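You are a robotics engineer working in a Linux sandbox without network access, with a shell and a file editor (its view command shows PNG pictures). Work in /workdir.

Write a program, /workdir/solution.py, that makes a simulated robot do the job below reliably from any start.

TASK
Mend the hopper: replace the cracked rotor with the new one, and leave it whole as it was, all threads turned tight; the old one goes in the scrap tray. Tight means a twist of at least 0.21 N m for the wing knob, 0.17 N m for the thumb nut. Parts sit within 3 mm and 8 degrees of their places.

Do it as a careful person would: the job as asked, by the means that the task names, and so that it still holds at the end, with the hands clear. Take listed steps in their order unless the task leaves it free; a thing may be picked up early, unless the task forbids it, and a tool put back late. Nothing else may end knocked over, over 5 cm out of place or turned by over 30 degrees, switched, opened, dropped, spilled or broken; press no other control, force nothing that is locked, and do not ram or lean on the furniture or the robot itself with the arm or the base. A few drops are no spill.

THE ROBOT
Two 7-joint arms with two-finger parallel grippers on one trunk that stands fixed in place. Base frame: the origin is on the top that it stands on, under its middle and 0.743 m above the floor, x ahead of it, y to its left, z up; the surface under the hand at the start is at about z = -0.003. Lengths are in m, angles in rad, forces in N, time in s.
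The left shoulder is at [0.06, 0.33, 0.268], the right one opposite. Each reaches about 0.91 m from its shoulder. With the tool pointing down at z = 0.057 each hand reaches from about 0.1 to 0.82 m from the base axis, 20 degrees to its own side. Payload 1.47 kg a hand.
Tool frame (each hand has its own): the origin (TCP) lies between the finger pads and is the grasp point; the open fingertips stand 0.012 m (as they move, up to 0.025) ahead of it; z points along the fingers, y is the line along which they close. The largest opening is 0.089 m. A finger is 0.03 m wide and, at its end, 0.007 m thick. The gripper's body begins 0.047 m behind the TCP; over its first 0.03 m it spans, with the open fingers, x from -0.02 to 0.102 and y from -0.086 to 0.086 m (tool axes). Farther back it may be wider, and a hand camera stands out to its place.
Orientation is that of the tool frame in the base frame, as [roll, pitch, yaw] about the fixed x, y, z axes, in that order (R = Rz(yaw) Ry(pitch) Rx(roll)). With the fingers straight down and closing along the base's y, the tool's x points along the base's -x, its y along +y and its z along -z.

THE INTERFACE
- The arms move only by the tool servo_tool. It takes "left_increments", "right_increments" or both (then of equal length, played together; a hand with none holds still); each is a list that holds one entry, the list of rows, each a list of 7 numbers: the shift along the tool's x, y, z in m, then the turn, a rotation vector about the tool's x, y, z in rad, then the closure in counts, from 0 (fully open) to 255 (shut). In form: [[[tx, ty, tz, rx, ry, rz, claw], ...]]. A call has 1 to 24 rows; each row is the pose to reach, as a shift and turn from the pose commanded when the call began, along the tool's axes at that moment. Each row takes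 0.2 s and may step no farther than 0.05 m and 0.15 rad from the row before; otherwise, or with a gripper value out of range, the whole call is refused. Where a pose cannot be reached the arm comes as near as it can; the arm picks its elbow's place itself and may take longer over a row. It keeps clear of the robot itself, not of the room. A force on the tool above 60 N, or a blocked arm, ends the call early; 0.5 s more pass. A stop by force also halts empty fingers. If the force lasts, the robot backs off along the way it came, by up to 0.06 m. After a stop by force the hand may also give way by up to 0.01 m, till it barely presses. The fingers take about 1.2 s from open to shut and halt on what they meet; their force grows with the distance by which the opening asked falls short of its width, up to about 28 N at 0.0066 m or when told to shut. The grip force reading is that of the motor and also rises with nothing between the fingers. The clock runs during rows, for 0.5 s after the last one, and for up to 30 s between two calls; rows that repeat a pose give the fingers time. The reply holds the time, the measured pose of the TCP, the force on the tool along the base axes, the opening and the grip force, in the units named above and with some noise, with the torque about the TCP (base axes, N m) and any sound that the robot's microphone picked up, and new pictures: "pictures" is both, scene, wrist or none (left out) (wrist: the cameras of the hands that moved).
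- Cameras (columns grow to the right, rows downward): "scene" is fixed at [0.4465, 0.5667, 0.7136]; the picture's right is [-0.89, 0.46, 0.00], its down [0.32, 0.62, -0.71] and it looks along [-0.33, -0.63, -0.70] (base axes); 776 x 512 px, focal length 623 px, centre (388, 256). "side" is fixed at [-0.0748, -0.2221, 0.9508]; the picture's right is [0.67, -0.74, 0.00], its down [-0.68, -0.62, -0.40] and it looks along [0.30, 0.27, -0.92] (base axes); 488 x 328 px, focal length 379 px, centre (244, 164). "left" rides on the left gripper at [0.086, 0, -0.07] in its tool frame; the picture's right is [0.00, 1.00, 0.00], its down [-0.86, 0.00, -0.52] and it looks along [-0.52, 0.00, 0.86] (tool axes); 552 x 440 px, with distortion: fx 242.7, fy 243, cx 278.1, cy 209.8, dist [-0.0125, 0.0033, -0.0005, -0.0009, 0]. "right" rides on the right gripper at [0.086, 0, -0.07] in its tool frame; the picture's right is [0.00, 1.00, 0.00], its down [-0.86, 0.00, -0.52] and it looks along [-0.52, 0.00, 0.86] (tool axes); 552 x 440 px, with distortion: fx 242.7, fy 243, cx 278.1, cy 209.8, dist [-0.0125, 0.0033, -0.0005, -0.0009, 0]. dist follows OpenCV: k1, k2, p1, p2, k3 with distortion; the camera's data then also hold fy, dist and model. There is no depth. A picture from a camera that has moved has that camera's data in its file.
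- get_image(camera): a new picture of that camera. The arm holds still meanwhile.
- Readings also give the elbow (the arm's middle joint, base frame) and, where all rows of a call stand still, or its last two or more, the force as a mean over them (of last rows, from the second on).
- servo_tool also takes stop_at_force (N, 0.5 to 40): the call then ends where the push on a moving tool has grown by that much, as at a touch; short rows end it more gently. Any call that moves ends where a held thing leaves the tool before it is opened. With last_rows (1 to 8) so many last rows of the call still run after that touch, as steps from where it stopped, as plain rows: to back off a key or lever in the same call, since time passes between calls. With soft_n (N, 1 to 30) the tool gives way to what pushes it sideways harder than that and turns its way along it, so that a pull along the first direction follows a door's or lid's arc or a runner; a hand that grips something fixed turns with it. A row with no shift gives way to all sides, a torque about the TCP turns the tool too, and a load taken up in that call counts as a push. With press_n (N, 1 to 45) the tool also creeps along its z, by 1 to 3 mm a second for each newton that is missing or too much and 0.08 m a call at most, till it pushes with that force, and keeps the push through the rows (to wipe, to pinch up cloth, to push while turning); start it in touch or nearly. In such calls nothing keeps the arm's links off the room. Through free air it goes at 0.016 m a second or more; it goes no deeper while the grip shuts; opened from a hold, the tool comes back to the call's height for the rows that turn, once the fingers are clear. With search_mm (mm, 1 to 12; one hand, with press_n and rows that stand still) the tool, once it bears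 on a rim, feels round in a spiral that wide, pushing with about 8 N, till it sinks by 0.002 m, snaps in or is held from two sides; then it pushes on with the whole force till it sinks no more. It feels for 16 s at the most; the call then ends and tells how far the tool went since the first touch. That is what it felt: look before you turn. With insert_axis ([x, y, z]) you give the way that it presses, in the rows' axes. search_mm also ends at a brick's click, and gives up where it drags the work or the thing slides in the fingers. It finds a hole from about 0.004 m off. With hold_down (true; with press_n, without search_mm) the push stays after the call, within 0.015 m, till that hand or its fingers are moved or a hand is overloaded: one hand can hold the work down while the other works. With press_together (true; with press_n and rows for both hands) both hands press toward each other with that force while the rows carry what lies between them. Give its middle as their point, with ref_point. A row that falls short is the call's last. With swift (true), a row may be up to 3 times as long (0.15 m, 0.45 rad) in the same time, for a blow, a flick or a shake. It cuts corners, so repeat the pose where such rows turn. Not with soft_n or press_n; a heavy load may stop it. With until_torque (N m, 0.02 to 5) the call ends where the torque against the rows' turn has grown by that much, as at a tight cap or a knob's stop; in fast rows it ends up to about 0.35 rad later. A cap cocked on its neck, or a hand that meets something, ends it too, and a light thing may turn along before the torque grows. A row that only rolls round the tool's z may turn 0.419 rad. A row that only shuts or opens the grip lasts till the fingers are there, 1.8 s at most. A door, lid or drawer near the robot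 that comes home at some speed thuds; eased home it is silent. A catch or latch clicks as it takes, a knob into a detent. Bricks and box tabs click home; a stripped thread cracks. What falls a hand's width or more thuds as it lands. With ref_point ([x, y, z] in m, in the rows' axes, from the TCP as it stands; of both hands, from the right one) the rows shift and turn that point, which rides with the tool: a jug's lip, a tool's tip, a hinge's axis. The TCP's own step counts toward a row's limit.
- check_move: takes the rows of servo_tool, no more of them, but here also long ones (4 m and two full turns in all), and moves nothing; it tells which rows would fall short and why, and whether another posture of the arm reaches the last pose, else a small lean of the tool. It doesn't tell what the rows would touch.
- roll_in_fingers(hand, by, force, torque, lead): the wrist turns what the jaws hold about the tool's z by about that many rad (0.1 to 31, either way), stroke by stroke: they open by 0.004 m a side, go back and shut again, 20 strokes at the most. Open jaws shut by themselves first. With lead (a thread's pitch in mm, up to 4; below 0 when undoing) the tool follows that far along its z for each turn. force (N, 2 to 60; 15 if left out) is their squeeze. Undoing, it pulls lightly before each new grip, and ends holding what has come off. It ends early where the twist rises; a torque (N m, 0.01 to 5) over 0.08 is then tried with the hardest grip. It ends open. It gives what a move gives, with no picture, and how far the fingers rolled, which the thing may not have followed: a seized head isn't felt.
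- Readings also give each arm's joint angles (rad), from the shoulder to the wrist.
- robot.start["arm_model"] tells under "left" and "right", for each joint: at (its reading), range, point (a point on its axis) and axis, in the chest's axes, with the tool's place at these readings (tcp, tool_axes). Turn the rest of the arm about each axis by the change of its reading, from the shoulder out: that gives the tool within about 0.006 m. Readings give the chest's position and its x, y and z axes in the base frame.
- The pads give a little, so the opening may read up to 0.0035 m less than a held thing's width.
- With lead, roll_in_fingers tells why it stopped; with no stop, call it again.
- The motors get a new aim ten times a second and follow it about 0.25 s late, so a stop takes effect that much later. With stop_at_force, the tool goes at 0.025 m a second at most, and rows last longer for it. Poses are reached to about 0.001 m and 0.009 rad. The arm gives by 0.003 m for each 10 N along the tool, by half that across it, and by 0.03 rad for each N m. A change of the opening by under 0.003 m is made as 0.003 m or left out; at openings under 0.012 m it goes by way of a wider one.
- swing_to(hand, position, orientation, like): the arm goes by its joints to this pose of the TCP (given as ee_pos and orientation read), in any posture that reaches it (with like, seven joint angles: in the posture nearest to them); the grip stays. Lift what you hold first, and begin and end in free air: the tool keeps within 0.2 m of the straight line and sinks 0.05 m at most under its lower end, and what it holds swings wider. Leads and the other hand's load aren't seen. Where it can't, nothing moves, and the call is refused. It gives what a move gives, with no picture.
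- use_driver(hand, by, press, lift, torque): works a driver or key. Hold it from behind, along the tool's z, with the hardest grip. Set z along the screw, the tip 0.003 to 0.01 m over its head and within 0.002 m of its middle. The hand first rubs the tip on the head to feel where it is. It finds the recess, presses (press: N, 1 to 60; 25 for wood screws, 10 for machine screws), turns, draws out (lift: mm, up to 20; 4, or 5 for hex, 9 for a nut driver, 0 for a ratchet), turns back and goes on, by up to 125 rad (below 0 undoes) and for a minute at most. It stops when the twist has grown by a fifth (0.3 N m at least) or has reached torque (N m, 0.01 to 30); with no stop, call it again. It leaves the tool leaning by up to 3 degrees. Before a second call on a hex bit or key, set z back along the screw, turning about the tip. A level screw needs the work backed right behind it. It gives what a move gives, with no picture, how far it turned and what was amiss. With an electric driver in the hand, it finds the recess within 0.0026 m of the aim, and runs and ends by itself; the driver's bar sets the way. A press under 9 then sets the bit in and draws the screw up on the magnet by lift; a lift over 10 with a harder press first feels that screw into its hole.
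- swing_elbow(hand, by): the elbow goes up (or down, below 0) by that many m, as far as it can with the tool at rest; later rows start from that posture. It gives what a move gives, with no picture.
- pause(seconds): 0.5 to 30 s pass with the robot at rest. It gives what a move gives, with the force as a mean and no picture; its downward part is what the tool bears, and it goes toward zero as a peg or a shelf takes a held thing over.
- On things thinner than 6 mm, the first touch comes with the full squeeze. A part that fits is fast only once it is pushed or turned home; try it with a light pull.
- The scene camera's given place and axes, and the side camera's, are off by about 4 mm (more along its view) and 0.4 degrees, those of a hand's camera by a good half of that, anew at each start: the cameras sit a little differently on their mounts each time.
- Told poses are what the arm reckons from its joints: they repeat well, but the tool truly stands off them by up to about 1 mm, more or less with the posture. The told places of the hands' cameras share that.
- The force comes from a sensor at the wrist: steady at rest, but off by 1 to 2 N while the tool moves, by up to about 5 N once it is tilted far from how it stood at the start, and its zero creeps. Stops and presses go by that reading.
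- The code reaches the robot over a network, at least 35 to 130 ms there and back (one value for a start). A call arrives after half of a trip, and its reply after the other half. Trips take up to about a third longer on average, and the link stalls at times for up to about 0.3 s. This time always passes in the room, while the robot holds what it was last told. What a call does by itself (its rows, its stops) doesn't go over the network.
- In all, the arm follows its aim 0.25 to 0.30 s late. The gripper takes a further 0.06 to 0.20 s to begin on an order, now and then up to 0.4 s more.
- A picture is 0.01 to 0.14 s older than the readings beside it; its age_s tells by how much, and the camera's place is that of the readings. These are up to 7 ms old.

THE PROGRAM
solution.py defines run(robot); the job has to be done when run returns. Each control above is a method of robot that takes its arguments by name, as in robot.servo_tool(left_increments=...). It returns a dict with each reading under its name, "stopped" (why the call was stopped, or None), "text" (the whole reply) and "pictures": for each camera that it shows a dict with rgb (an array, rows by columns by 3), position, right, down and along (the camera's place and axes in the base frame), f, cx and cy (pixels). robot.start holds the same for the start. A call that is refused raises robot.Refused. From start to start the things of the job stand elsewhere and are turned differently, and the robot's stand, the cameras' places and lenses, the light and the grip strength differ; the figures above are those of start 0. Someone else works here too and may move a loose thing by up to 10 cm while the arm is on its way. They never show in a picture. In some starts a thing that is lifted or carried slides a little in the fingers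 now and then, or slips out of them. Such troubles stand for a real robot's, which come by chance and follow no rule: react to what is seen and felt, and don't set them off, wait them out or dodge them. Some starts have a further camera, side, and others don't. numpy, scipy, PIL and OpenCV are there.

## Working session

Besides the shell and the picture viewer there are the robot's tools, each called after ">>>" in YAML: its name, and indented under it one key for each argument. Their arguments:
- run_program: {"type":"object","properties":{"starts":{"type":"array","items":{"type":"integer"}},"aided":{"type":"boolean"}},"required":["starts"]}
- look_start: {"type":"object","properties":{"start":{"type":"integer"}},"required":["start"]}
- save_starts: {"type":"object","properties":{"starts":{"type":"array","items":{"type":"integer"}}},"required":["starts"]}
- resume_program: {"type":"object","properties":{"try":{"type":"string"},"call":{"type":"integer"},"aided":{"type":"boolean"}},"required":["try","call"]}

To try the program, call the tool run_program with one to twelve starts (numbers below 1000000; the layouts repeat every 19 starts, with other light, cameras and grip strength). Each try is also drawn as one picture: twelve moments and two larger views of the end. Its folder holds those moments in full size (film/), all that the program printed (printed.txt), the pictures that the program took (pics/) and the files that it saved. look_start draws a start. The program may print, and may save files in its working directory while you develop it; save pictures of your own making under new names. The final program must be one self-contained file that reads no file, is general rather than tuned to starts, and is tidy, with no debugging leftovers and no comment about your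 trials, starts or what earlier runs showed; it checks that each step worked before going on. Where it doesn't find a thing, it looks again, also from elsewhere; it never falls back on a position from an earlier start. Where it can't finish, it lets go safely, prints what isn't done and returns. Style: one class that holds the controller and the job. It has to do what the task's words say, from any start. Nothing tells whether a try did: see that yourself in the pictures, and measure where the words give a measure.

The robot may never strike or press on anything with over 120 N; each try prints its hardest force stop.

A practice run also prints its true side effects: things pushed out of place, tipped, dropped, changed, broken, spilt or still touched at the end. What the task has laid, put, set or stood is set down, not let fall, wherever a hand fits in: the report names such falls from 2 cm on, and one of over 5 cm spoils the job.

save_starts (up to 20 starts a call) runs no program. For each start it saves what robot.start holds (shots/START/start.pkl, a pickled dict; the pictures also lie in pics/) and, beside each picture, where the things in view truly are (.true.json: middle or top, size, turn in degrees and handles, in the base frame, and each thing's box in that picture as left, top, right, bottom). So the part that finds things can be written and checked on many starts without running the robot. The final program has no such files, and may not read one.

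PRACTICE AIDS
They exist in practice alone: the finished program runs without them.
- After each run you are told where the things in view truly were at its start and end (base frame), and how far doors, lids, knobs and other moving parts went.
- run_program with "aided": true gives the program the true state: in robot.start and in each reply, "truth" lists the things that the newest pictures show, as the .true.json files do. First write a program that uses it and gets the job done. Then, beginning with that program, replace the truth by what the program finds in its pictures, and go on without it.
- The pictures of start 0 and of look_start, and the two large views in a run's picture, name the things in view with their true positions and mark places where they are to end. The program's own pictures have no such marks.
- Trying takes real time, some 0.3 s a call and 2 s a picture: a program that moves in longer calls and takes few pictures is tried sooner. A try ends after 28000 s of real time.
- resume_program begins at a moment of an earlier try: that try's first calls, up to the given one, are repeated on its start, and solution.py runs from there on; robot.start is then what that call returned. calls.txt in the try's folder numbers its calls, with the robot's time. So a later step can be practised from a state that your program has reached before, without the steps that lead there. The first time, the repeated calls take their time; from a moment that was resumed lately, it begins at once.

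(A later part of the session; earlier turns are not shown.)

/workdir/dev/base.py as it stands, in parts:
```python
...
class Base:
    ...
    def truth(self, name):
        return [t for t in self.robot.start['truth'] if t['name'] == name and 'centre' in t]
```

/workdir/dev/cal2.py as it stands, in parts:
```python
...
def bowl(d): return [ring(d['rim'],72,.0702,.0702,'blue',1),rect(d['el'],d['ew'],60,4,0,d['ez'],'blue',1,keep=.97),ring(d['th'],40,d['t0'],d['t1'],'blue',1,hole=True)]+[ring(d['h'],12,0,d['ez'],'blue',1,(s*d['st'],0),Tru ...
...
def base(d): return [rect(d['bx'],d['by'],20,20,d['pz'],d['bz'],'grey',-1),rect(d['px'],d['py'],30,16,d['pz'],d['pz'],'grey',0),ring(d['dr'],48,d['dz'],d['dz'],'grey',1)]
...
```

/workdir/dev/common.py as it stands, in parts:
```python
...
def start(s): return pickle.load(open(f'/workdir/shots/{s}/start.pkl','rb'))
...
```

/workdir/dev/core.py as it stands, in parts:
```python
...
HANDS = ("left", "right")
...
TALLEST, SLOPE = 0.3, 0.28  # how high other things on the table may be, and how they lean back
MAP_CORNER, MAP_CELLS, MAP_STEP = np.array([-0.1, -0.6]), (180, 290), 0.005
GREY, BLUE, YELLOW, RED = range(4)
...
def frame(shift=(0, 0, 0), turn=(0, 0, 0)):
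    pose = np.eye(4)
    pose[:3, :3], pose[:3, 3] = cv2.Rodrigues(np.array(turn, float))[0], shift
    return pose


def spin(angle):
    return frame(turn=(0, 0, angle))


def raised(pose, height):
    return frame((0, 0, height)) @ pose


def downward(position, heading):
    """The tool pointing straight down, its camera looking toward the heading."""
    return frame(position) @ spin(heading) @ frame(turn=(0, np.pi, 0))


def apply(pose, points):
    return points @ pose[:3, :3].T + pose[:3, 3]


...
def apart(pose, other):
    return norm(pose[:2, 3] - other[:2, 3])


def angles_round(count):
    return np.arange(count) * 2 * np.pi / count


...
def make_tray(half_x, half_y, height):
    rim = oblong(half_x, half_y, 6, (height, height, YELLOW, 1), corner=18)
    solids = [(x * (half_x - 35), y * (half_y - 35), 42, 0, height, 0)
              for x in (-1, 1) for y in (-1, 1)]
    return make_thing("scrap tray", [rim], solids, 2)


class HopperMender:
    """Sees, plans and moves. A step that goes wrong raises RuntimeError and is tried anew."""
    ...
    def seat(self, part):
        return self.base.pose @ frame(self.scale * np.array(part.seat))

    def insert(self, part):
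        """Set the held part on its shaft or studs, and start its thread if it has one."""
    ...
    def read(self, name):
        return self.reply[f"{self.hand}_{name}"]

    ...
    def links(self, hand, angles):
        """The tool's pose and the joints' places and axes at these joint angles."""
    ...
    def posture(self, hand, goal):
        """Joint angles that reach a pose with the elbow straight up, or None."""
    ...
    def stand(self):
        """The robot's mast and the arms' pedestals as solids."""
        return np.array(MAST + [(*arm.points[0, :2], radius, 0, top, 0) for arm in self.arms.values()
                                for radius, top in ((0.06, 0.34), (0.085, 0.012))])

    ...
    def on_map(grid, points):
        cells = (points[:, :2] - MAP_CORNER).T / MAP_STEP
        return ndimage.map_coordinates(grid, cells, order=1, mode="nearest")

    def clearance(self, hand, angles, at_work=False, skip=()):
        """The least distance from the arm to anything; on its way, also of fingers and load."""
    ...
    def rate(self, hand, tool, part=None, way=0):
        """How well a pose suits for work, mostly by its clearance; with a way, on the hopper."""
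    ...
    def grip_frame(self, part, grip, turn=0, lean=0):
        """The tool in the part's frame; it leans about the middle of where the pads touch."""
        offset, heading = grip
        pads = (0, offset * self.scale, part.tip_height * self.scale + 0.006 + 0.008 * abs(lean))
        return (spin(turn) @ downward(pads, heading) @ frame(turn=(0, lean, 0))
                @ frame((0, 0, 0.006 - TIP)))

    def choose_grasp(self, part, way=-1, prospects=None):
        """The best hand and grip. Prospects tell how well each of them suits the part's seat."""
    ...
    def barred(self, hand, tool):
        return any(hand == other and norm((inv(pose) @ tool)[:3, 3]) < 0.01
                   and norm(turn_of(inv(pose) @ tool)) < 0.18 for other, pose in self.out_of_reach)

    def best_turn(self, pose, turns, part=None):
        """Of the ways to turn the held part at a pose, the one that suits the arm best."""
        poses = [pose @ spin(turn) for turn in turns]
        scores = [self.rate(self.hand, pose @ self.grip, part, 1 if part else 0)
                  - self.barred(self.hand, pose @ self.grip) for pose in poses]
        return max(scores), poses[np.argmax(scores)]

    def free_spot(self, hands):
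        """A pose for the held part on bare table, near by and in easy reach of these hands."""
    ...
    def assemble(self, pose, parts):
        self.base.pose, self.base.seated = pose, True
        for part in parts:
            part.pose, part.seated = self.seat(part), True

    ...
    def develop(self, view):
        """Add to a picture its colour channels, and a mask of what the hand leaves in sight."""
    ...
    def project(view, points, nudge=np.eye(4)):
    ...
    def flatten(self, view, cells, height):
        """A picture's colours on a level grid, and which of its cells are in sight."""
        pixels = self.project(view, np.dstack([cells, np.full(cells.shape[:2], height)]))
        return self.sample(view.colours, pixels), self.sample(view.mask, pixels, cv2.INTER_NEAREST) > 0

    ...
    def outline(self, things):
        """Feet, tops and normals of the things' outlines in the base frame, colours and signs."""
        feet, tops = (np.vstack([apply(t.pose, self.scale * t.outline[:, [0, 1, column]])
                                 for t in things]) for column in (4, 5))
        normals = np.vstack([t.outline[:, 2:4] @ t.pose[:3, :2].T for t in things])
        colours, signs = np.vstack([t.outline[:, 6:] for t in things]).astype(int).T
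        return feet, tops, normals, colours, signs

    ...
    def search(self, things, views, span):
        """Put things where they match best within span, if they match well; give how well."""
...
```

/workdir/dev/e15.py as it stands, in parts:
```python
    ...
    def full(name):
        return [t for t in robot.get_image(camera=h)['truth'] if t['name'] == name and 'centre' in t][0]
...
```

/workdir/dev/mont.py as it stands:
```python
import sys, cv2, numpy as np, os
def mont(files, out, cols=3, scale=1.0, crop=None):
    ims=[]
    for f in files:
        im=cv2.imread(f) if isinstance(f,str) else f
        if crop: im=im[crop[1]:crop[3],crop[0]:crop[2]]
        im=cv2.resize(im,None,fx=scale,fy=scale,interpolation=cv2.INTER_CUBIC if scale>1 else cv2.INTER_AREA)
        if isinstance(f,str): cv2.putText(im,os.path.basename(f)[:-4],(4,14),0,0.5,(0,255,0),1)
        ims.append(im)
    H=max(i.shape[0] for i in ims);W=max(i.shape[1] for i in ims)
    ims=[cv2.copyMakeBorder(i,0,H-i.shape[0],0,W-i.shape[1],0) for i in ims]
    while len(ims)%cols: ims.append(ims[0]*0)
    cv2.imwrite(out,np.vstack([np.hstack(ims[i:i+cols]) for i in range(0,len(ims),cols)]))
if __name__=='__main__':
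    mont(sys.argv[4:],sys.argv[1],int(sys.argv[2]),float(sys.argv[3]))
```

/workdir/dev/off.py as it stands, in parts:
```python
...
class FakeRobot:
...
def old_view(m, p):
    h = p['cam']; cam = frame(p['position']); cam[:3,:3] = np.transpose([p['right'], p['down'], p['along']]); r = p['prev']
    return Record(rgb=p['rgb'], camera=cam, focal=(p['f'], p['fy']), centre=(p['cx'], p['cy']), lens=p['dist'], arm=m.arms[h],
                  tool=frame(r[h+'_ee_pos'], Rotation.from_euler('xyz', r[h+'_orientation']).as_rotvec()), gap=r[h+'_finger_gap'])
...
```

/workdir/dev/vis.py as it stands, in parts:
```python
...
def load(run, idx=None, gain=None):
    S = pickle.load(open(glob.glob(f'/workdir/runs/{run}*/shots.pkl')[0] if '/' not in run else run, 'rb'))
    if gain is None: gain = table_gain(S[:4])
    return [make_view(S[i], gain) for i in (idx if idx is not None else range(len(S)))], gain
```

View /tmp/m.png

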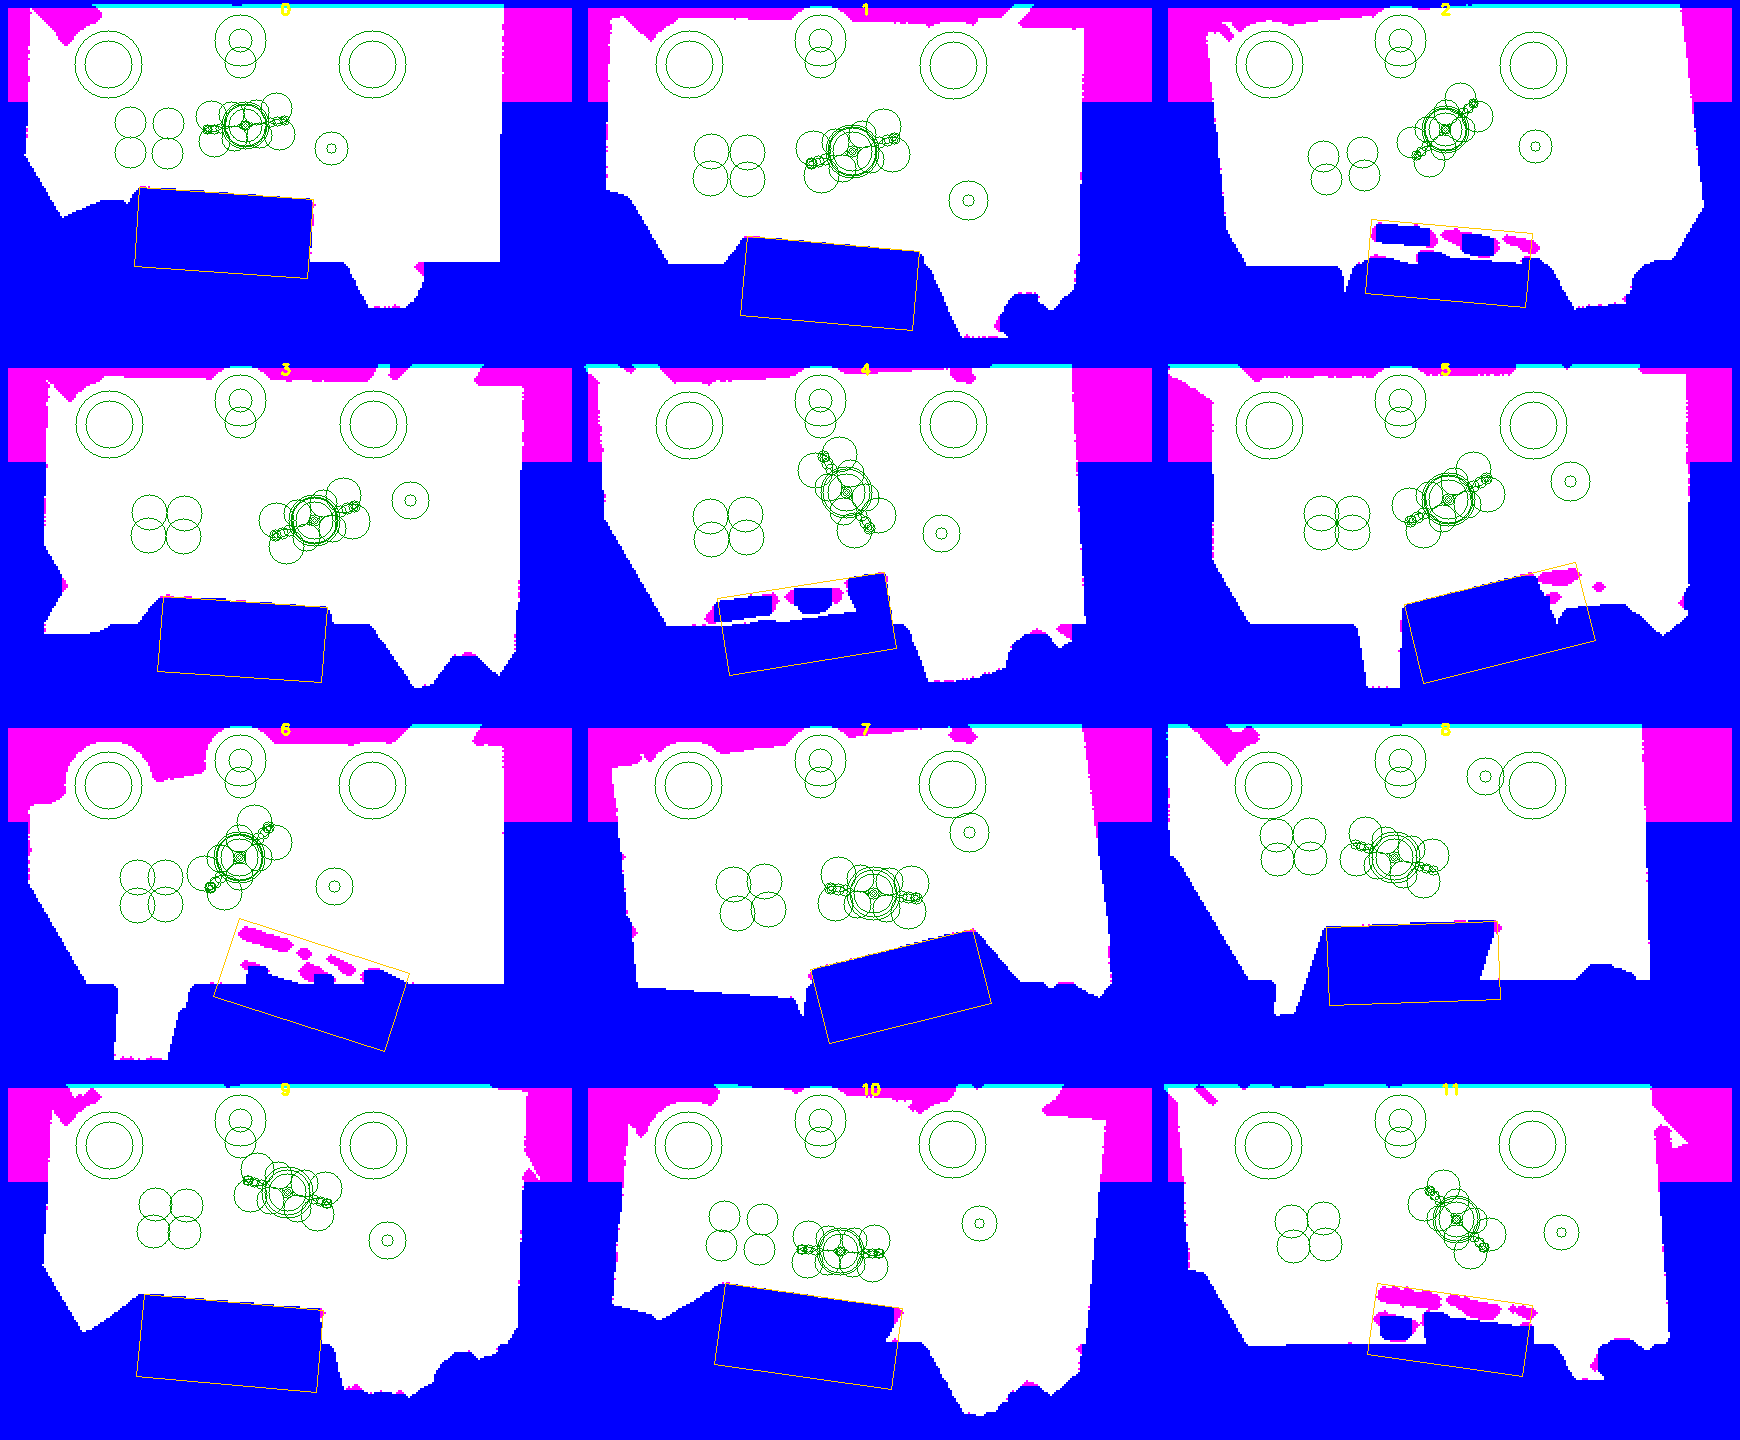

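```bash
cd /workdir/dev; cat > /tmp/t.py <<'E'
import sys; sys.path.insert(0,'/workdir/dev')
from off import *
ims=[]
for st in (2,6,11):
    m = HopperMender(FakeRobot(st)); S = pickle.load(open(f'/workdir/runs/021_start{st}/shots.pkl','rb'))
    V=[old_view(m,p) for p in S]; arm=m.arms['left']
    arm.white=2*np.median(np.vstack([v.rgb[:220:4,::4].reshape(-1,3) for v in V[:4]]),axis=0).astype(np.float32)
    for view in V[:2]:
        m.develop(view)
        smooth = cv2.GaussianBlur(view.colours, (0, 0), 1.2)
        steps = cv2.morphologyEx(smooth[..., GREY], cv2.MORPH_GRADIENT, np.ones((3, 3)))
        col=abs(smooth[..., 1:]).max(axis=2)/smooth[..., GREY] ** 2
        print(st,np.percentile(steps[120:200,100:200],[50,90,99]),np.percentile(col[120:200,100:200],[50,90,99]))
        ims+=[view.rgb[:300,:,::-1],np.dstack([(steps>0.012)*255,(steps>0.025)*255,np.clip(col/0.12*200,0,255)]).astype(np.uint8)[:300]]
mont(ims,'/tmp/m.png',4,0.85)
E
python /tmp/t.py
```

```text
2 [0.00311613 0.00572169 0.00849171] [0.03996968 0.0439432  0.04632489]
2 [0.00419778 0.02311265 0.12345315] [0.03958595 0.04725839 0.05226465]
6 [0.00321668 0.00627686 0.00901511] [0.03826023 0.04579995 0.04899918]
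6 [0.00572991 0.08440578 0.16500464] [0.03376335 0.03982358 0.04610451]
11 [0.00441629 0.00804207 0.01440274] [0.04187393 0.04998169 0.05485997]
11 [0.00858325 0.07695848 0.1836653 ] [0.04280865 0.08056192 0.84996272]
```

View /tmp/m.png

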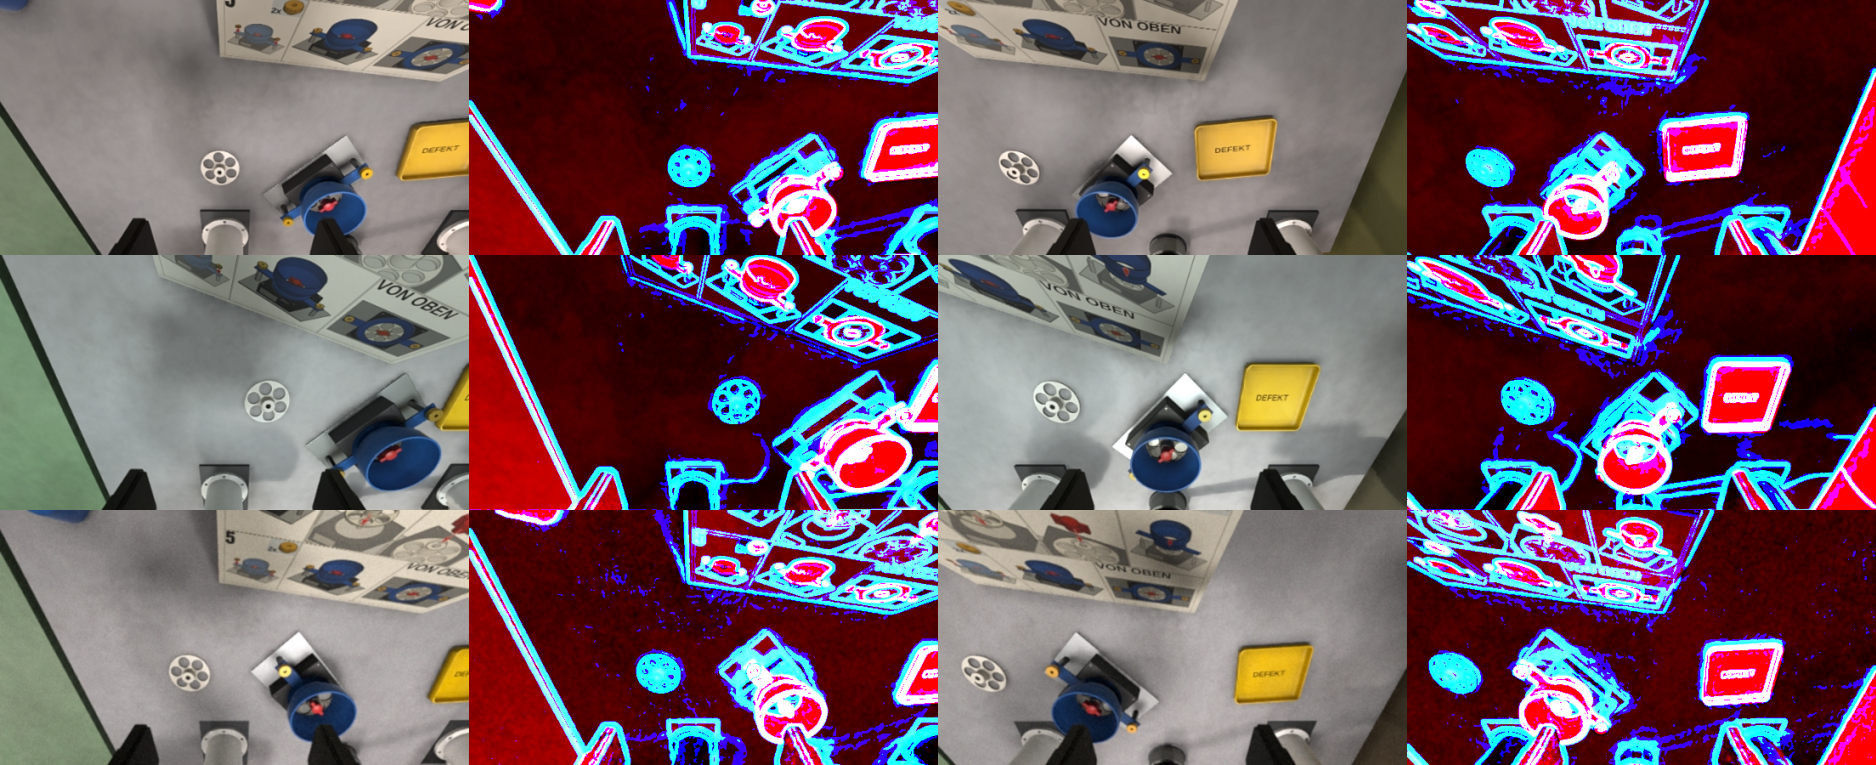

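```bash
cd /workdir/dev; cat > ed.py <<'E'
import re
class Ed:
    def __init__(s, f='/workdir/dev/core.py'): s.f=f; s.t=open(f).read()
    def sub(s, a, b, n=1):
        assert s.t.count(a)>=1 and (n==0 or s.t.count(a)==n), (s.t.count(a), a); s.t=s.t.replace(a,b); return s
    def method(s, name, text):
        """replace a whole method (text may hold several, or be empty)"""
        m=re.search(r'(    @staticmethod\n)?    def %s\(.*?(?=\n    def |\n    @|\n    # ----|\n\ndef )'%name, s.t, re.S); assert m, name
        s.t=s.t[:m.start()]+(text.strip('\n')+'\n' if text.strip() else '')+s.t[m.end()+(0 if text.strip() else 1):]; return s
    def func(s, name, text):
        m=re.search(r'^def %s\(.*?(?=\n\n(def |class |# ))'%name, s.t, re.S|re.M); assert m, name
        s.t=s.t[:m.start()]+text.strip('\n')+'\n'+s.t[m.end():]; return s
    def save(s): open(s.f,'w').write(s.t)
E
python - <<'E'
from ed import Ed
e=Ed()
e.method('map_table','''
    def map_table(self, views):
        """Bare table is smooth and grey over wide stretches, and adjoins the known things."""
        cells = MAP_CORNER + MAP_STEP * np.moveaxis(np.indices(MAP_CELLS), 0, -1)
        solids = np.r_[self.stand(), self.solids(self.things)]
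        to_known = np.min([norm(cells - solid[:2], axis=2) - solid[2] for solid in solids], axis=0)
        bare, disc = to_known < 0.025, cv2.getStructuringElement(cv2.MORPH_ELLIPSE, (21, 21))
        for view in views:
            grey, *tints = cv2.split(cv2.GaussianBlur(view.colours, (0, 0), 1.2))
            plain = cv2.morphologyEx(grey, cv2.MORPH_GRADIENT, np.ones((3, 3))) < 0.02
            plain &= np.abs(tints).max(axis=0) < 0.12 * grey ** 2
            stretches = ndimage.label(cv2.erode(cv2.medianBlur(plain * view.mask, 3), disc))[0]
            pixels = self.project(view, np.dstack([cells, np.full(MAP_CELLS, self.table)]))
            labels = self.sample(cv2.dilate(stretches.astype(np.uint16), disc), pixels, nearest=True)
            bare |= (labels > 0) & np.isin(labels, labels[to_known < 0.005])
        clutter = ndimage.binary_opening(~bare, iterations=2, border_value=1)
        tall = ndimage.binary_opening(clutter & (cells[..., 0] > 0.15), np.ones((13, 13)))
        distance = ndimage.distance_transform_edt
        self.room, self.tall_room = (MAP_STEP * (distance(~taken) - distance(taken))
                                     for taken in (clutter, tall))
''')
e.method('sample','''
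    @staticmethod
    def sample(image, pixels, nearest=False):
        mode = cv2.INTER_NEAREST if nearest else cv2.INTER_LINEAR
        return cv2.remap(image, pixels.astype(np.float32), None, mode)
''')
e.sub(', cv2.INTER_NEAREST)',', nearest=True)',2)
e.sub('''        layers = [self.flatten(view, cells, self.table + height) for view in views]
        yellow = sum(seen & (colours[..., YELLOW] > 0.2) for colours, seen in layers)
        patch = ndimage.binary_opening(yellow > 0.6 * sum(seen for _, seen in layers), iterations=2)
        labels, _ = ndimage.label(ndimage.binary_fill_holes(patch))
''','''        patch = True
        for level in (0.008, height):
            layers = [self.flatten(view, cells, self.table + level) for view in views]
            yellow = sum(seen & (colours[..., YELLOW] > 0.2) for colours, seen in layers)
            patch &= yellow > 0.6 * sum(seen for _, seen in layers)
        labels, _ = ndimage.label(ndimage.binary_opening(patch, iterations=2))
''')
e.sub('(height, height, YELLOW, 1)','(height / 3, height, YELLOW, 1)')
e.sub('''[(x * (half_x - 35), y * (half_y - 35), 42, 0, height, 0)
              for x in (-1, 1) for y in (-1, 1)]''','''[(x * (half_x - 30), y * (half_y - 30), 36, 0, height, 0)
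              for x, y in product((-1, 0, 1), repeat=2)]''')
e.save()
E
python t1.py 0 1 2 3 4 5 6 7 8 9 10 11 | sed 's/.*tray/tray/'; python -c "
import cv2; cv2.imwrite('/tmp/m.png',cv2.resize(cv2.imread('/tmp/m.png'),None,fx=.7,fy=.7,interpolation=cv2.INTER_AREA))"
```

```text
tray [-0.  -1.7] -0.4 [1.  0.4] 0.92 hop 0.79 t=0.6,0.2,0.7,0.9
tray [ 0.4 -1.8] 0.6 [2.7 2.3] 0.96 hop 0.80 t=0.5,0.1,0.8,0.9
tray [ 0.  -1.9] 0.1 [ 1.  -1.6] 0.89 hop 0.80 t=0.6,0.1,0.8,0.9
tray [-1.9 -1.6] -0.4 [-1.7 -0.9] 0.91 hop 0.80 t=0.6,0.1,0.7,0.9
tray [1.2 0.5] -0.1 [ 0.9 -0.2] 0.99 hop 0.81 t=0.6,0.1,0.8,0.9
tray [1.2 0.7] 0.0 [-1.5 -2.5] 0.95 hop 0.82 t=0.6,0.1,0.8,0.9
tray [ 2.  -0.8] 0.0 [-2.5 -0. ] 0.98 hop 0.84 t=0.5,0.1,0.8,0.9
tray [-1.1 -1.1] -0.2 [1.3 0.5] 0.99 hop 0.78 t=0.6,0.1,0.8,0.9
tray [-1.5 -2.5] -0.3 [-1.1 -1.7] 0.94 hop 0.79 t=0.5,0.1,0.7,0.9
tray [-0.3 -1.8] -0.0 [1.3 0.9] 0.90 hop 0.84 t=0.6,0.1,0.7,0.8
tray [ 1.3 -0.2] -0.5 [ 1.  -1.6] 0.97 hop 0.77 t=0.6,0.1,0.7,0.9
tray [ 0.4 -0. ] -0.1 [-0.3 -0.4] 0.98 hop 0.77 t=0.6,0.1,0.8,0.9
```

View /tmp/m.png

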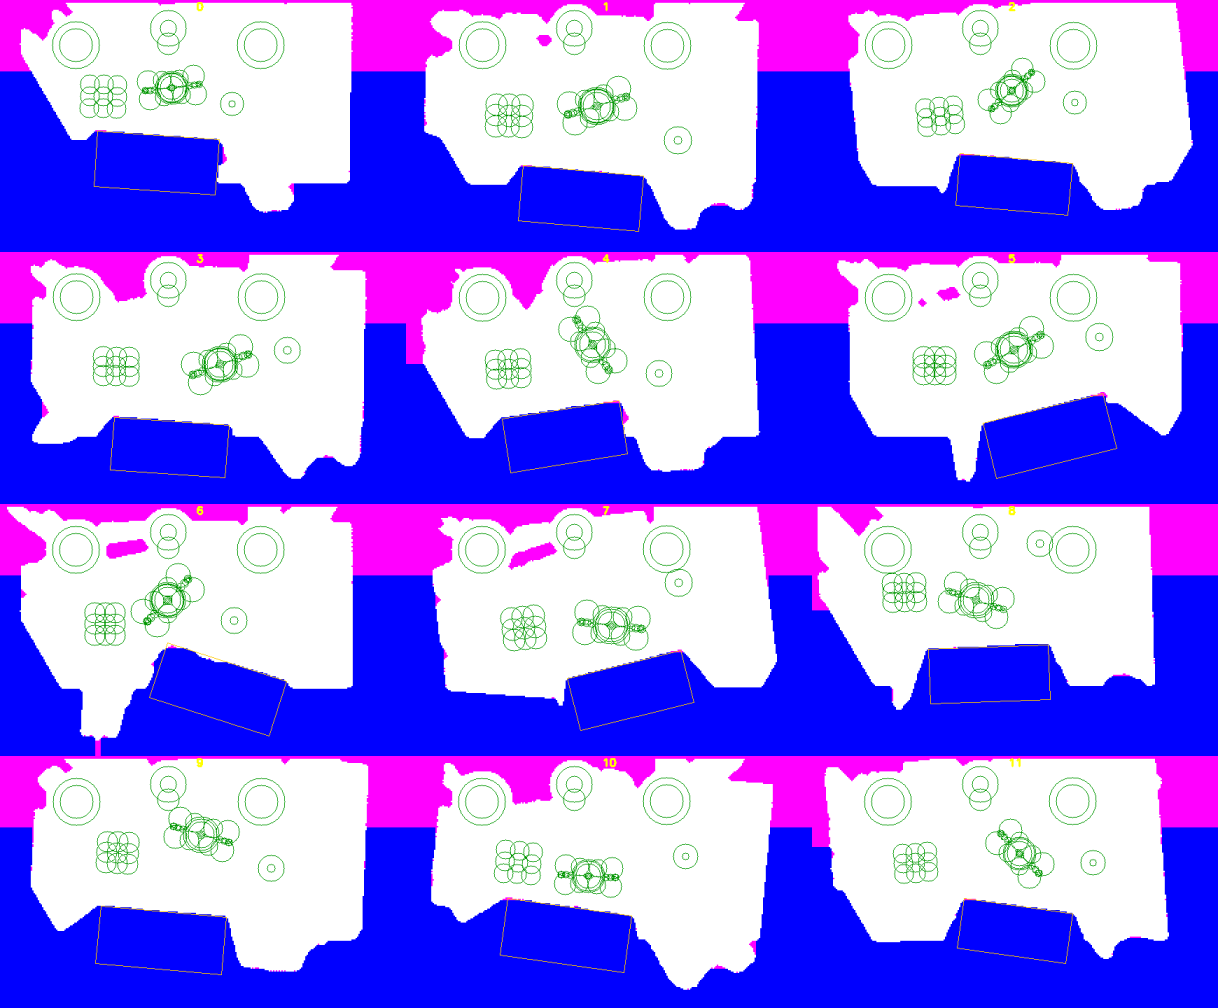

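```bash
cd /workdir/dev; python - <<'E'
from ed import Ed
e=Ed()
e.sub("beside = self.on_map(self.tall_room, balls) + SLOPE * heights","beside = self.on_map(self.tall_room, balls[:, :2] - np.outer(heights, (SLOPE, 0)))")
e.save()
E
cat > t2.py <<'E'
from off import *
def world(st):
    m = HopperMender(FakeRobot(st)); T={t['name']:t for t in truth(st)}; b=T['hopper base']
    m.scale=b['size'][0]/228.2; m.table=b['foot_top_z'][0]
    P=lambda t: frame((*t['centre'][:2],m.table))@spin(np.radians(t['yaw']))
    m.assemble(P(b),(m.bowl,*m.nuts,m.knob,m.old)); m.new.pose=P(T['rotor'])
    m.tray=make_tray(*np.array(T['scrap tray']['size'])*(.5,.5,1)/m.scale); m.tray.pose=P(T['scrap tray']); m.things.append(m.tray)
    cells = MAP_CORNER + MAP_STEP * np.moveaxis(np.indices(MAP_CELLS), 0, -1); L=T['leaflet']
    q=apply(inv(P(L)),np.dstack([cells,np.zeros(MAP_CELLS)])); taken=(abs(q[...,0])<L['size'][0]/2)&(abs(q[...,1])<L['size'][1]/2)|(cells[...,0]>.56)|(cells[...,1]<-.5)|(cells[...,1]>.64)
    d=ndimage.distance_transform_edt; m.room=m.tall_room=MAP_STEP*(d(~taken)-d(taken)); return m
def desc(m,part,p):
    T=part.pose@p.grip; ob='B' if m.bowl.seated and apart(T@frame((.086,0,0)),m.base.pose)<.05 else ''
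    lean=np.degrees(np.arccos(-T[2,2].clip(-1,1)))
    return f"{p.hand[0].upper()}{p.score*1000:.0f}{ob}"+(f'/{lean:.0f}' if lean>1 else '')
if __name__=='__main__':
  for st in range(19):
    m=world(st); t0=time.time(); out=[]
    for part in (*m.nuts,m.bowl,m.knob,m.old):
        p=m.choose_grasp(part); s=desc(m,part,p); m.hand=p.hand; m.held,m.grip,part.seated=part,p.grip,False
        if part is m.old: sc,part.pose=m.best_turn(m.tray.pose,angles_round(12)); s+=f'>{sc*1000:.0f}'
        else: q=m.free_spot({m.hand}); s+=f'>{apart(q,part.pose)*100:.0f}cm'; part.pose=q
        m.held=None; out.append(s)
    out.append('|')
    for part in (m.new,m.knob,m.bowl,*m.nuts):
        pr={}
        for hand, (number, grip) in product(HANDS, enumerate(part.grips)):
            pr[hand, number] = max(m.rate(hand, m.seat(part) @ m.grip_frame(part, grip, turn), part, 1) for turn in part.seat_turns)
        p=m.choose_grasp(part,prospects=pr); s=desc(m,part,p)+f'({max(pr.values())*1000:.0f})'
        if p.score < min(0.005, max(pr.values()) - 0.01): s+=' RESTAGE '+desc(m,part,m.choose_grasp(part))
        out.append(s); m.assemble(m.base.pose,[part])
    print(st,' '.join(out),f'{time.time()-t0:.0f}s')
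E
python t2.py
```

```text
0 L29>39cm R17>10cm L29>45cm L29>40cm L29>-15 | R17(29) L28(27) L29(29) L29(29) R17(17) 1s
1 L29>16cm R17>12cm L29>42cm L29>16cm L30>-13 | L30(30) L28(28) L29(29) L29(29) R17(17) 1s
2 L29>15cm R8B>19cm L30>41cm L20>17cm R18>-26 | R18(18) L19(19) L30(30) L29(29) R8(8) 1s
3 L28>12cm R17>16cm L30>34cm L28>15cm L19>-15 | L-1010(19) RESTAGE R12/14 L30(30) L30(30) L29(28) R17(17) 1s
4 L0>16cm L28>17cm L30>44cm L30>32cm L30>-12 | L22(30) L28(28) L30(30) L1(0) L28(28) 1s
5 L29>13cm R8B>17cm L30>24cm L29>25cm L20>-12 | L-1010(20) RESTAGE R10/14 L29(30) L30(30) L29(29) R8(8) 1s
6 L29>13cm R6>13cm L30>46cm L30>16cm L30>-13 | L20(30) L28(28) L30(30) L29(29) R6(6) 1s
7 L29>13cm L22>11cm L29>37cm L29>32cm L30>-14 | R-12(30) RESTAGE R0/14 L28(28) L30(29) L30(29) L22(22) 2s
8 L29>15cm L28>12cm L29>42cm L29>27cm L30>-12 | R-28(30) RESTAGE L-1/37 L28(28) L30(29) L29(29) L28(28) 2s
9 L2>17cm R17>16cm L30>45cm L21>16cm R18>-28 | L-15(18) RESTAGE L25/14 L23(23) L30(30) L2(2) R17(17) 1s
10 L29>16cm L28>11cm L29>46cm L29>16cm L30>-13 | L-1010(30) RESTAGE R12/14 L27(28) L30(29) L29(29) L28(28) 1s
11 L12>15cm R17>21cm L30>39cm L25>23cm R18>-28 | L-17(18) RESTAGE L25/14 L24(24) L30(30) L12(12) R17(17) 1s
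12 L28>13cm L19>19cm L30>36cm L28>33cm L30>-12 | R18(30) L30(30) L30(30) L28(28) L19(19) 1s
13 L13>12cm R-16>17cm L30>38cm L16>18cm R17>-27 | R18(17) L18(18) L30(30) L13(13) R-16(-16) 1s
14 L29>14cm R18>15cm L29>23cm L22>30cm R18>-26 | L-20(18) RESTAGE L22/14 L25(25) L29(29) L29(29) R17(18) 1s
15 L13>23cm L22>16cm L30>38cm L30>30cm L30>-14 | R8(30) L29(28) L30(30) L13(13) L22(22) 1s
16 R8B>12cm L30>15cm L30>37cm L30>17cm L30>-15 | R18(30) L28(28) L30(30) R8(8) L30(30) 1s
17 L29>11cm L21B>14cm L29>47cm L29>22cm L29>-13 | R5(29) RESTAGE R18 L28(28) L29(29) L29(29) L21(21) 1s
18 L11>9cm R17>13cm L30>44cm L28>30cm L19>-13 | L-1010(19) RESTAGE R11/14 L24(30) L30(30) L11(11) R17(17) 1s
```

```bash
cd /workdir/dev; cat > /tmp/t.py <<'E'
import sys; sys.path.insert(0,'/workdir/dev')
from t2 import *
m=world(0); m.arms['left'].limits=m.arms['left'].limits*2
for z in (0.03,0.08,0.15,0.25):
  for r in (0.16,0.18,0.2,0.22,0.25):
    T=downward((0.06+r*.8,0.33-r*.6,z),2.5); a=m.posture('left',T); print(z,r,None if a is None else (a.round(2),round(m.clearance('left',a,True,m.things),3)))
for t in (0,np.pi):
    T=m.nuts[1].pose@m.grip_frame(m.nuts[1],(0,0),t); a=m.posture('left',T); print(T[:3,3],a.round(2),m.clearance('left',a,True,m.things), m.links('left',a)[1].round(2)[3:])
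E
python /tmp/t.py
```

```text
0.03 0.16 (array([ 0.64, -0.86,  0.  ,  3.34, -0.  ,  0.66,  0.  ]), np.float64(-0.039))
0.03 0.18 (array([ 0.64, -0.65,  0.  ,  3.26, -0.  ,  0.53,  0.  ]), np.float64(-0.028))
0.03 0.2 (array([ 0.64, -0.51,  0.  ,  3.19,  0.  ,  0.46,  0.  ]), np.float64(-0.022))
0.03 0.22 (array([ 0.64, -0.4 ,  0.  ,  3.12,  0.  ,  0.42,  0.  ]), np.float64(-0.019))
0.03 0.25 (array([ 0.64, -0.27,  0.  ,  3.02,  0.  ,  0.39,  0.  ]), np.float64(-0.003))
0.08 0.16 (array([ 0.64, -1.2 ,  0.  ,  3.27, -0.  ,  1.07,  0.  ]), np.float64(-0.031))
0.08 0.18 (array([ 0.64, -0.98,  0.  ,  3.21, -0.  ,  0.92,  0.  ]), np.float64(-0.014))
0.08 0.2 (array([ 0.64, -0.82,  0.  ,  3.15, -0.  ,  0.81,  0.  ]), np.float64(-0.003))
0.08 0.22 (array([ 0.64, -0.68,  0.  ,  3.09, -0.  ,  0.73,  0.  ]), np.float64(0.004))
0.08 0.25 (array([ 0.64, -0.51,  0.  ,  2.99, -0.  ,  0.66,  0.  ]), np.float64(0.011))
0.15 0.16 (array([ 0.64, -1.29,  0.  ,  3.09, -0.  ,  1.34,  0.  ]), np.float64(0.007))
0.15 0.18 (array([ 0.64, -1.14,  0.  ,  3.05, -0.  ,  1.23,  0.  ]), np.float64(0.007))
0.15 0.2 (array([ 0.64, -1.01,  0.  ,  3.01, -0.  ,  1.14,  0.  ]), np.float64(0.014))
0.15 0.22 (array([ 0.64, -0.88,  0.  ,  2.96, -0.  ,  1.07,  0.  ]), np.float64(0.034))
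0.15 0.25 (array([ 0.64, -0.72,  0.  ,  2.88, -0.  ,  0.98,  0.  ]), np.float64(0.049))
0.25 0.16 (array([ 0.64, -1.23,  0.  ,  2.79, -0.  ,  1.58,  0.  ]), np.float64(0.05))
0.25 0.18 (array([ 0.64, -1.13,  0.  ,  2.76, -0.  ,  1.51,  0.  ]), np.float64(0.069))
0.25 0.2 (array([ 0.64, -1.04,  0.  ,  2.73, -0.  ,  1.45,  0.  ]), np.float64(0.084))
0.25 0.22 (array([ 0.64, -0.95,  0.  ,  2.7 , -0.  ,  1.39,  0.  ]), np.float64(0.097))
0.25 0.25 (array([ 0.64, -0.81,  0.  ,  2.64, -0.  ,  1.32,  0.  ]), np.float64(0.107))
[0.19937168 0.10670508 0.07915031] [ 1.01 -0.45  0.    2.95 -0.    0.64  2.71] 0.012247987956825343 [[0.02 0.4  0.55]
 [0.16 0.17 0.33]
 [0.16 0.17 0.33]
 [0.2  0.11 0.23]]
[0.19937168 0.10670508 0.07915031] [ 1.01 -0.45  0.    2.95 -0.    0.64 -0.44] 0.01224787353579769 [[0.02 0.4  0.55]
 [0.16 0.17 0.33]
 [0.16 0.17 0.33]
 [0.2  0.11 0.23]]
```

```bash
cd /workdir/dev; python - <<'E'
from ed import Ed
e=Ed()
e.method('clearance','''
    def clearance(self, hand, angles, at_work=False, skip=()):
        """The least distance from the arm to anything; on its way, the table and load count too."""
        tool, points, _ = self.links(hand, angles)
        forearm = np.r_[np.linspace(points[3], points[5], 4), points[6:]]
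        balls = np.r_[np.c_[forearm, np.full(len(forearm), 0.045)],
                      np.c_[apply(tool, HAND_BALLS[:, :3]), HAND_BALLS[:, 3]]]
        if self.held and not at_work:
            load = apply(tool @ inv(self.grip), self.scale * self.held.outline[::2, [0, 1, 4]])
            balls = np.r_[balls, np.c_[load, np.full(len(load), 0.005)]]
        solids = np.r_[self.stand(), self.solids(self.all_but(self.held, *skip))]
        beside = norm(balls[:, None, :2] - solids[:, :2], axis=2) - solids[:, 2]
        beside[:len(forearm), len(MAST):len(self.stand())] = 1  # the robot minds this itself
        gaps = np.maximum(beside, balls[:, 2:3] - solids[:, 4]).min(axis=1)
        heights = balls[:, 2] - self.table
        if not at_work:
            gaps = np.minimum(gaps, heights)
        if self.tall_room is not None:
            beside = self.on_map(self.tall_room, balls[:, :2] - np.outer(heights, (SLOPE, 0)))
            gaps = np.minimum(gaps, np.maximum(beside, heights - TALLEST))
        return (gaps - balls[:, 3]).min()
''')
e.sub("self.solids(t for t in self.things if t is not self.held)","self.solids(self.all_but(self.held))")
e.sub("self.things = [thing for thing in self.things if thing is not self.tray]","self.things = self.all_but(self.tray)")
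e.sub('''    def hopper(self):
''','''    def all_but(self, *some):
        return [thing for thing in self.things if not any(thing is other for other in some)]

    def hopper(self):
''')
e.method('rate','''
    def rate(self, hand, tool, part=None, way=0):
        """How well a pose suits for work, mostly by its clearance; with a way, on the hopper."""
        arm, angles = self.arms[hand], self.posture(hand, tool)
        if angles is None or self.barred(hand, tool):
            return -1
        sweep = self.sweep(part, way)
        rolls = np.linspace(*sweep, 1 + int(abs(sweep[1] - sweep[0]) / 0.4))
        rolls = angles[6] + rolls * np.sign(arm.axes[6] @ arm.tool[:3, 2])
        if abs(rolls).max() > arm.limits[6, 1] - 0.02:
            return -1
        skip = [part, *self.hopper()] if way else [part]
        score = min(AMPLE, *(self.clearance(hand, np.r_[angles[:6], roll], True, skip)
                             for roll in rolls))
        blinded = self.bowl.seated and apart(tool @ frame((0.086, 0, 0)), self.base.pose) < 0.05
        stretch = max(0, norm(tool[:2, 3] - arm.points[0, :2]) - 0.62)
        turning = abs(angles[6] - self.reply[f"{hand}_joint angles"][6])
        return score - 0.018 * (hand != "left") - 0.008 * blinded - 0.3 * stretch - 0.0005 * turning
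''')
e.method('best_turn','''
    def best_turn(self, pose, turns, *work):
        """Of the ways to turn the held part at a pose, the one that suits the arm best."""
        poses = [pose @ spin(turn) for turn in turns]
        scores = [self.rate(self.hand, pose @ self.grip, *work) for pose in poses]
        return max(scores), poses[np.argmax(scores)]
''')
e.sub("                score -= self.barred(hand, part.pose @ grip)\n","")
e.sub("part.seat_turns, part)\n            on_base","part.seat_turns, part, 1)\n            on_base")
e.sub("raised(self.tray.pose, 0.004), angles_round(12))","raised(self.tray.pose, 0.004), angles_round(12), self.tray)")
e.save()
E
sed -i 's/angles_round(12)); s+=/angles_round(12),m.tray); s+=/' t2.py; python t2.py
```

```text
0 L29>39cm L21B>28cm L29>49cm L29>40cm L29>30 | L29(29) L28(27) L29(29) L29(29) L21(21) 1s
1 L29>16cm L27>15cm L29>42cm L29>15cm L30>30 | L30(30) L28(28) L29(29) L29(29) L28(27) 1s
2 L29>15cm R2B>19cm L30>41cm L30>17cm L30>30 | R-11(30) RESTAGE L25/14 L28(28) L30(30) L29(29) R2(2) 1s
3 L28>12cm L30>16cm L30>35cm L28>15cm L30>30 | L-1010(30) RESTAGE L25/14 L30(30) L30(30) L29(28) L30(30) 1s
4 L0>16cm L28>17cm L30>44cm L30>32cm L30>29 | L30(30) L28(28) L30(30) L1(0) L28(28) 1s
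5 L29>13cm R2B>17cm L30>20cm L29>21cm L30>30 | L-1010(30) RESTAGE L25/14 L30(30) L30(30) L29(29) R2(2) 1s
6 L29>13cm L9B>19cm L30>46cm L30>14cm L30>30 | L30(30) L28(28) L30(30) L29(29) L9(9) 1s
7 L29>13cm L28>11cm L29>37cm L29>17cm L30>30 | R-28(30) RESTAGE L4/26 L28(28) L30(29) L30(29) L28(28) 2s
8 L29>15cm L28>12cm L29>42cm L29>41cm L30>30 | R-29(30) RESTAGE L7/26 L28(28) L30(29) L29(29) L28(28) 2s
9 L2>17cm R11>16cm L30>45cm L29>16cm L30>30 | L30(30) L30(30) L30(30) L2(2) R11(11) 1s
10 L29>16cm L28>11cm L29>46cm L29>16cm L30>30 | L-1010(30) RESTAGE L25/14 L27(28) L30(29) L29(29) L28(28) 1s
11 L20B>15cm L28>10cm L30>39cm L30>17cm L30>30 | L30(30) L28(28) L30(30) L20(20) L29(28) 1s
12 L28>13cm L29>19cm L30>36cm L28>18cm L30>30 | R-10(30) RESTAGE L25/14 L28(30) L29(30) L28(28) L30(29) 1s
13 L13>12cm R-22>17cm L30>38cm L29>18cm L30>30 | L30(30) L25(25) L30(30) L13(13) R-22(-22) 1s
14 L29>14cm L28>20cm L29>26cm L27>30cm L30>30 | L30(30) L30(30) L29(29) L29(29) L28(28) 1s
15 L13>23cm L22>16cm L30>38cm L30>30cm L30>30 | R-9(30) RESTAGE L10/26 L29(28) L30(30) L13(13) L22(22) 1s
16 R2B>12cm L30>15cm L30>37cm L30>17cm L30>30 | R12(30) L28(28) L30(30) R2(2) L30(30) 1s
17 L29>26cm L21B>14cm L29>47cm L29>29cm L29>30 | R12(29) L28(28) L29(29) L29(29) L21(21) 1s
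18 L11>9cm R11>9cm L30>44cm L28>29cm L30>30 | L-1010(30) RESTAGE L11/14 L27(30) L30(30) L11(11) R8(11) 1s
```

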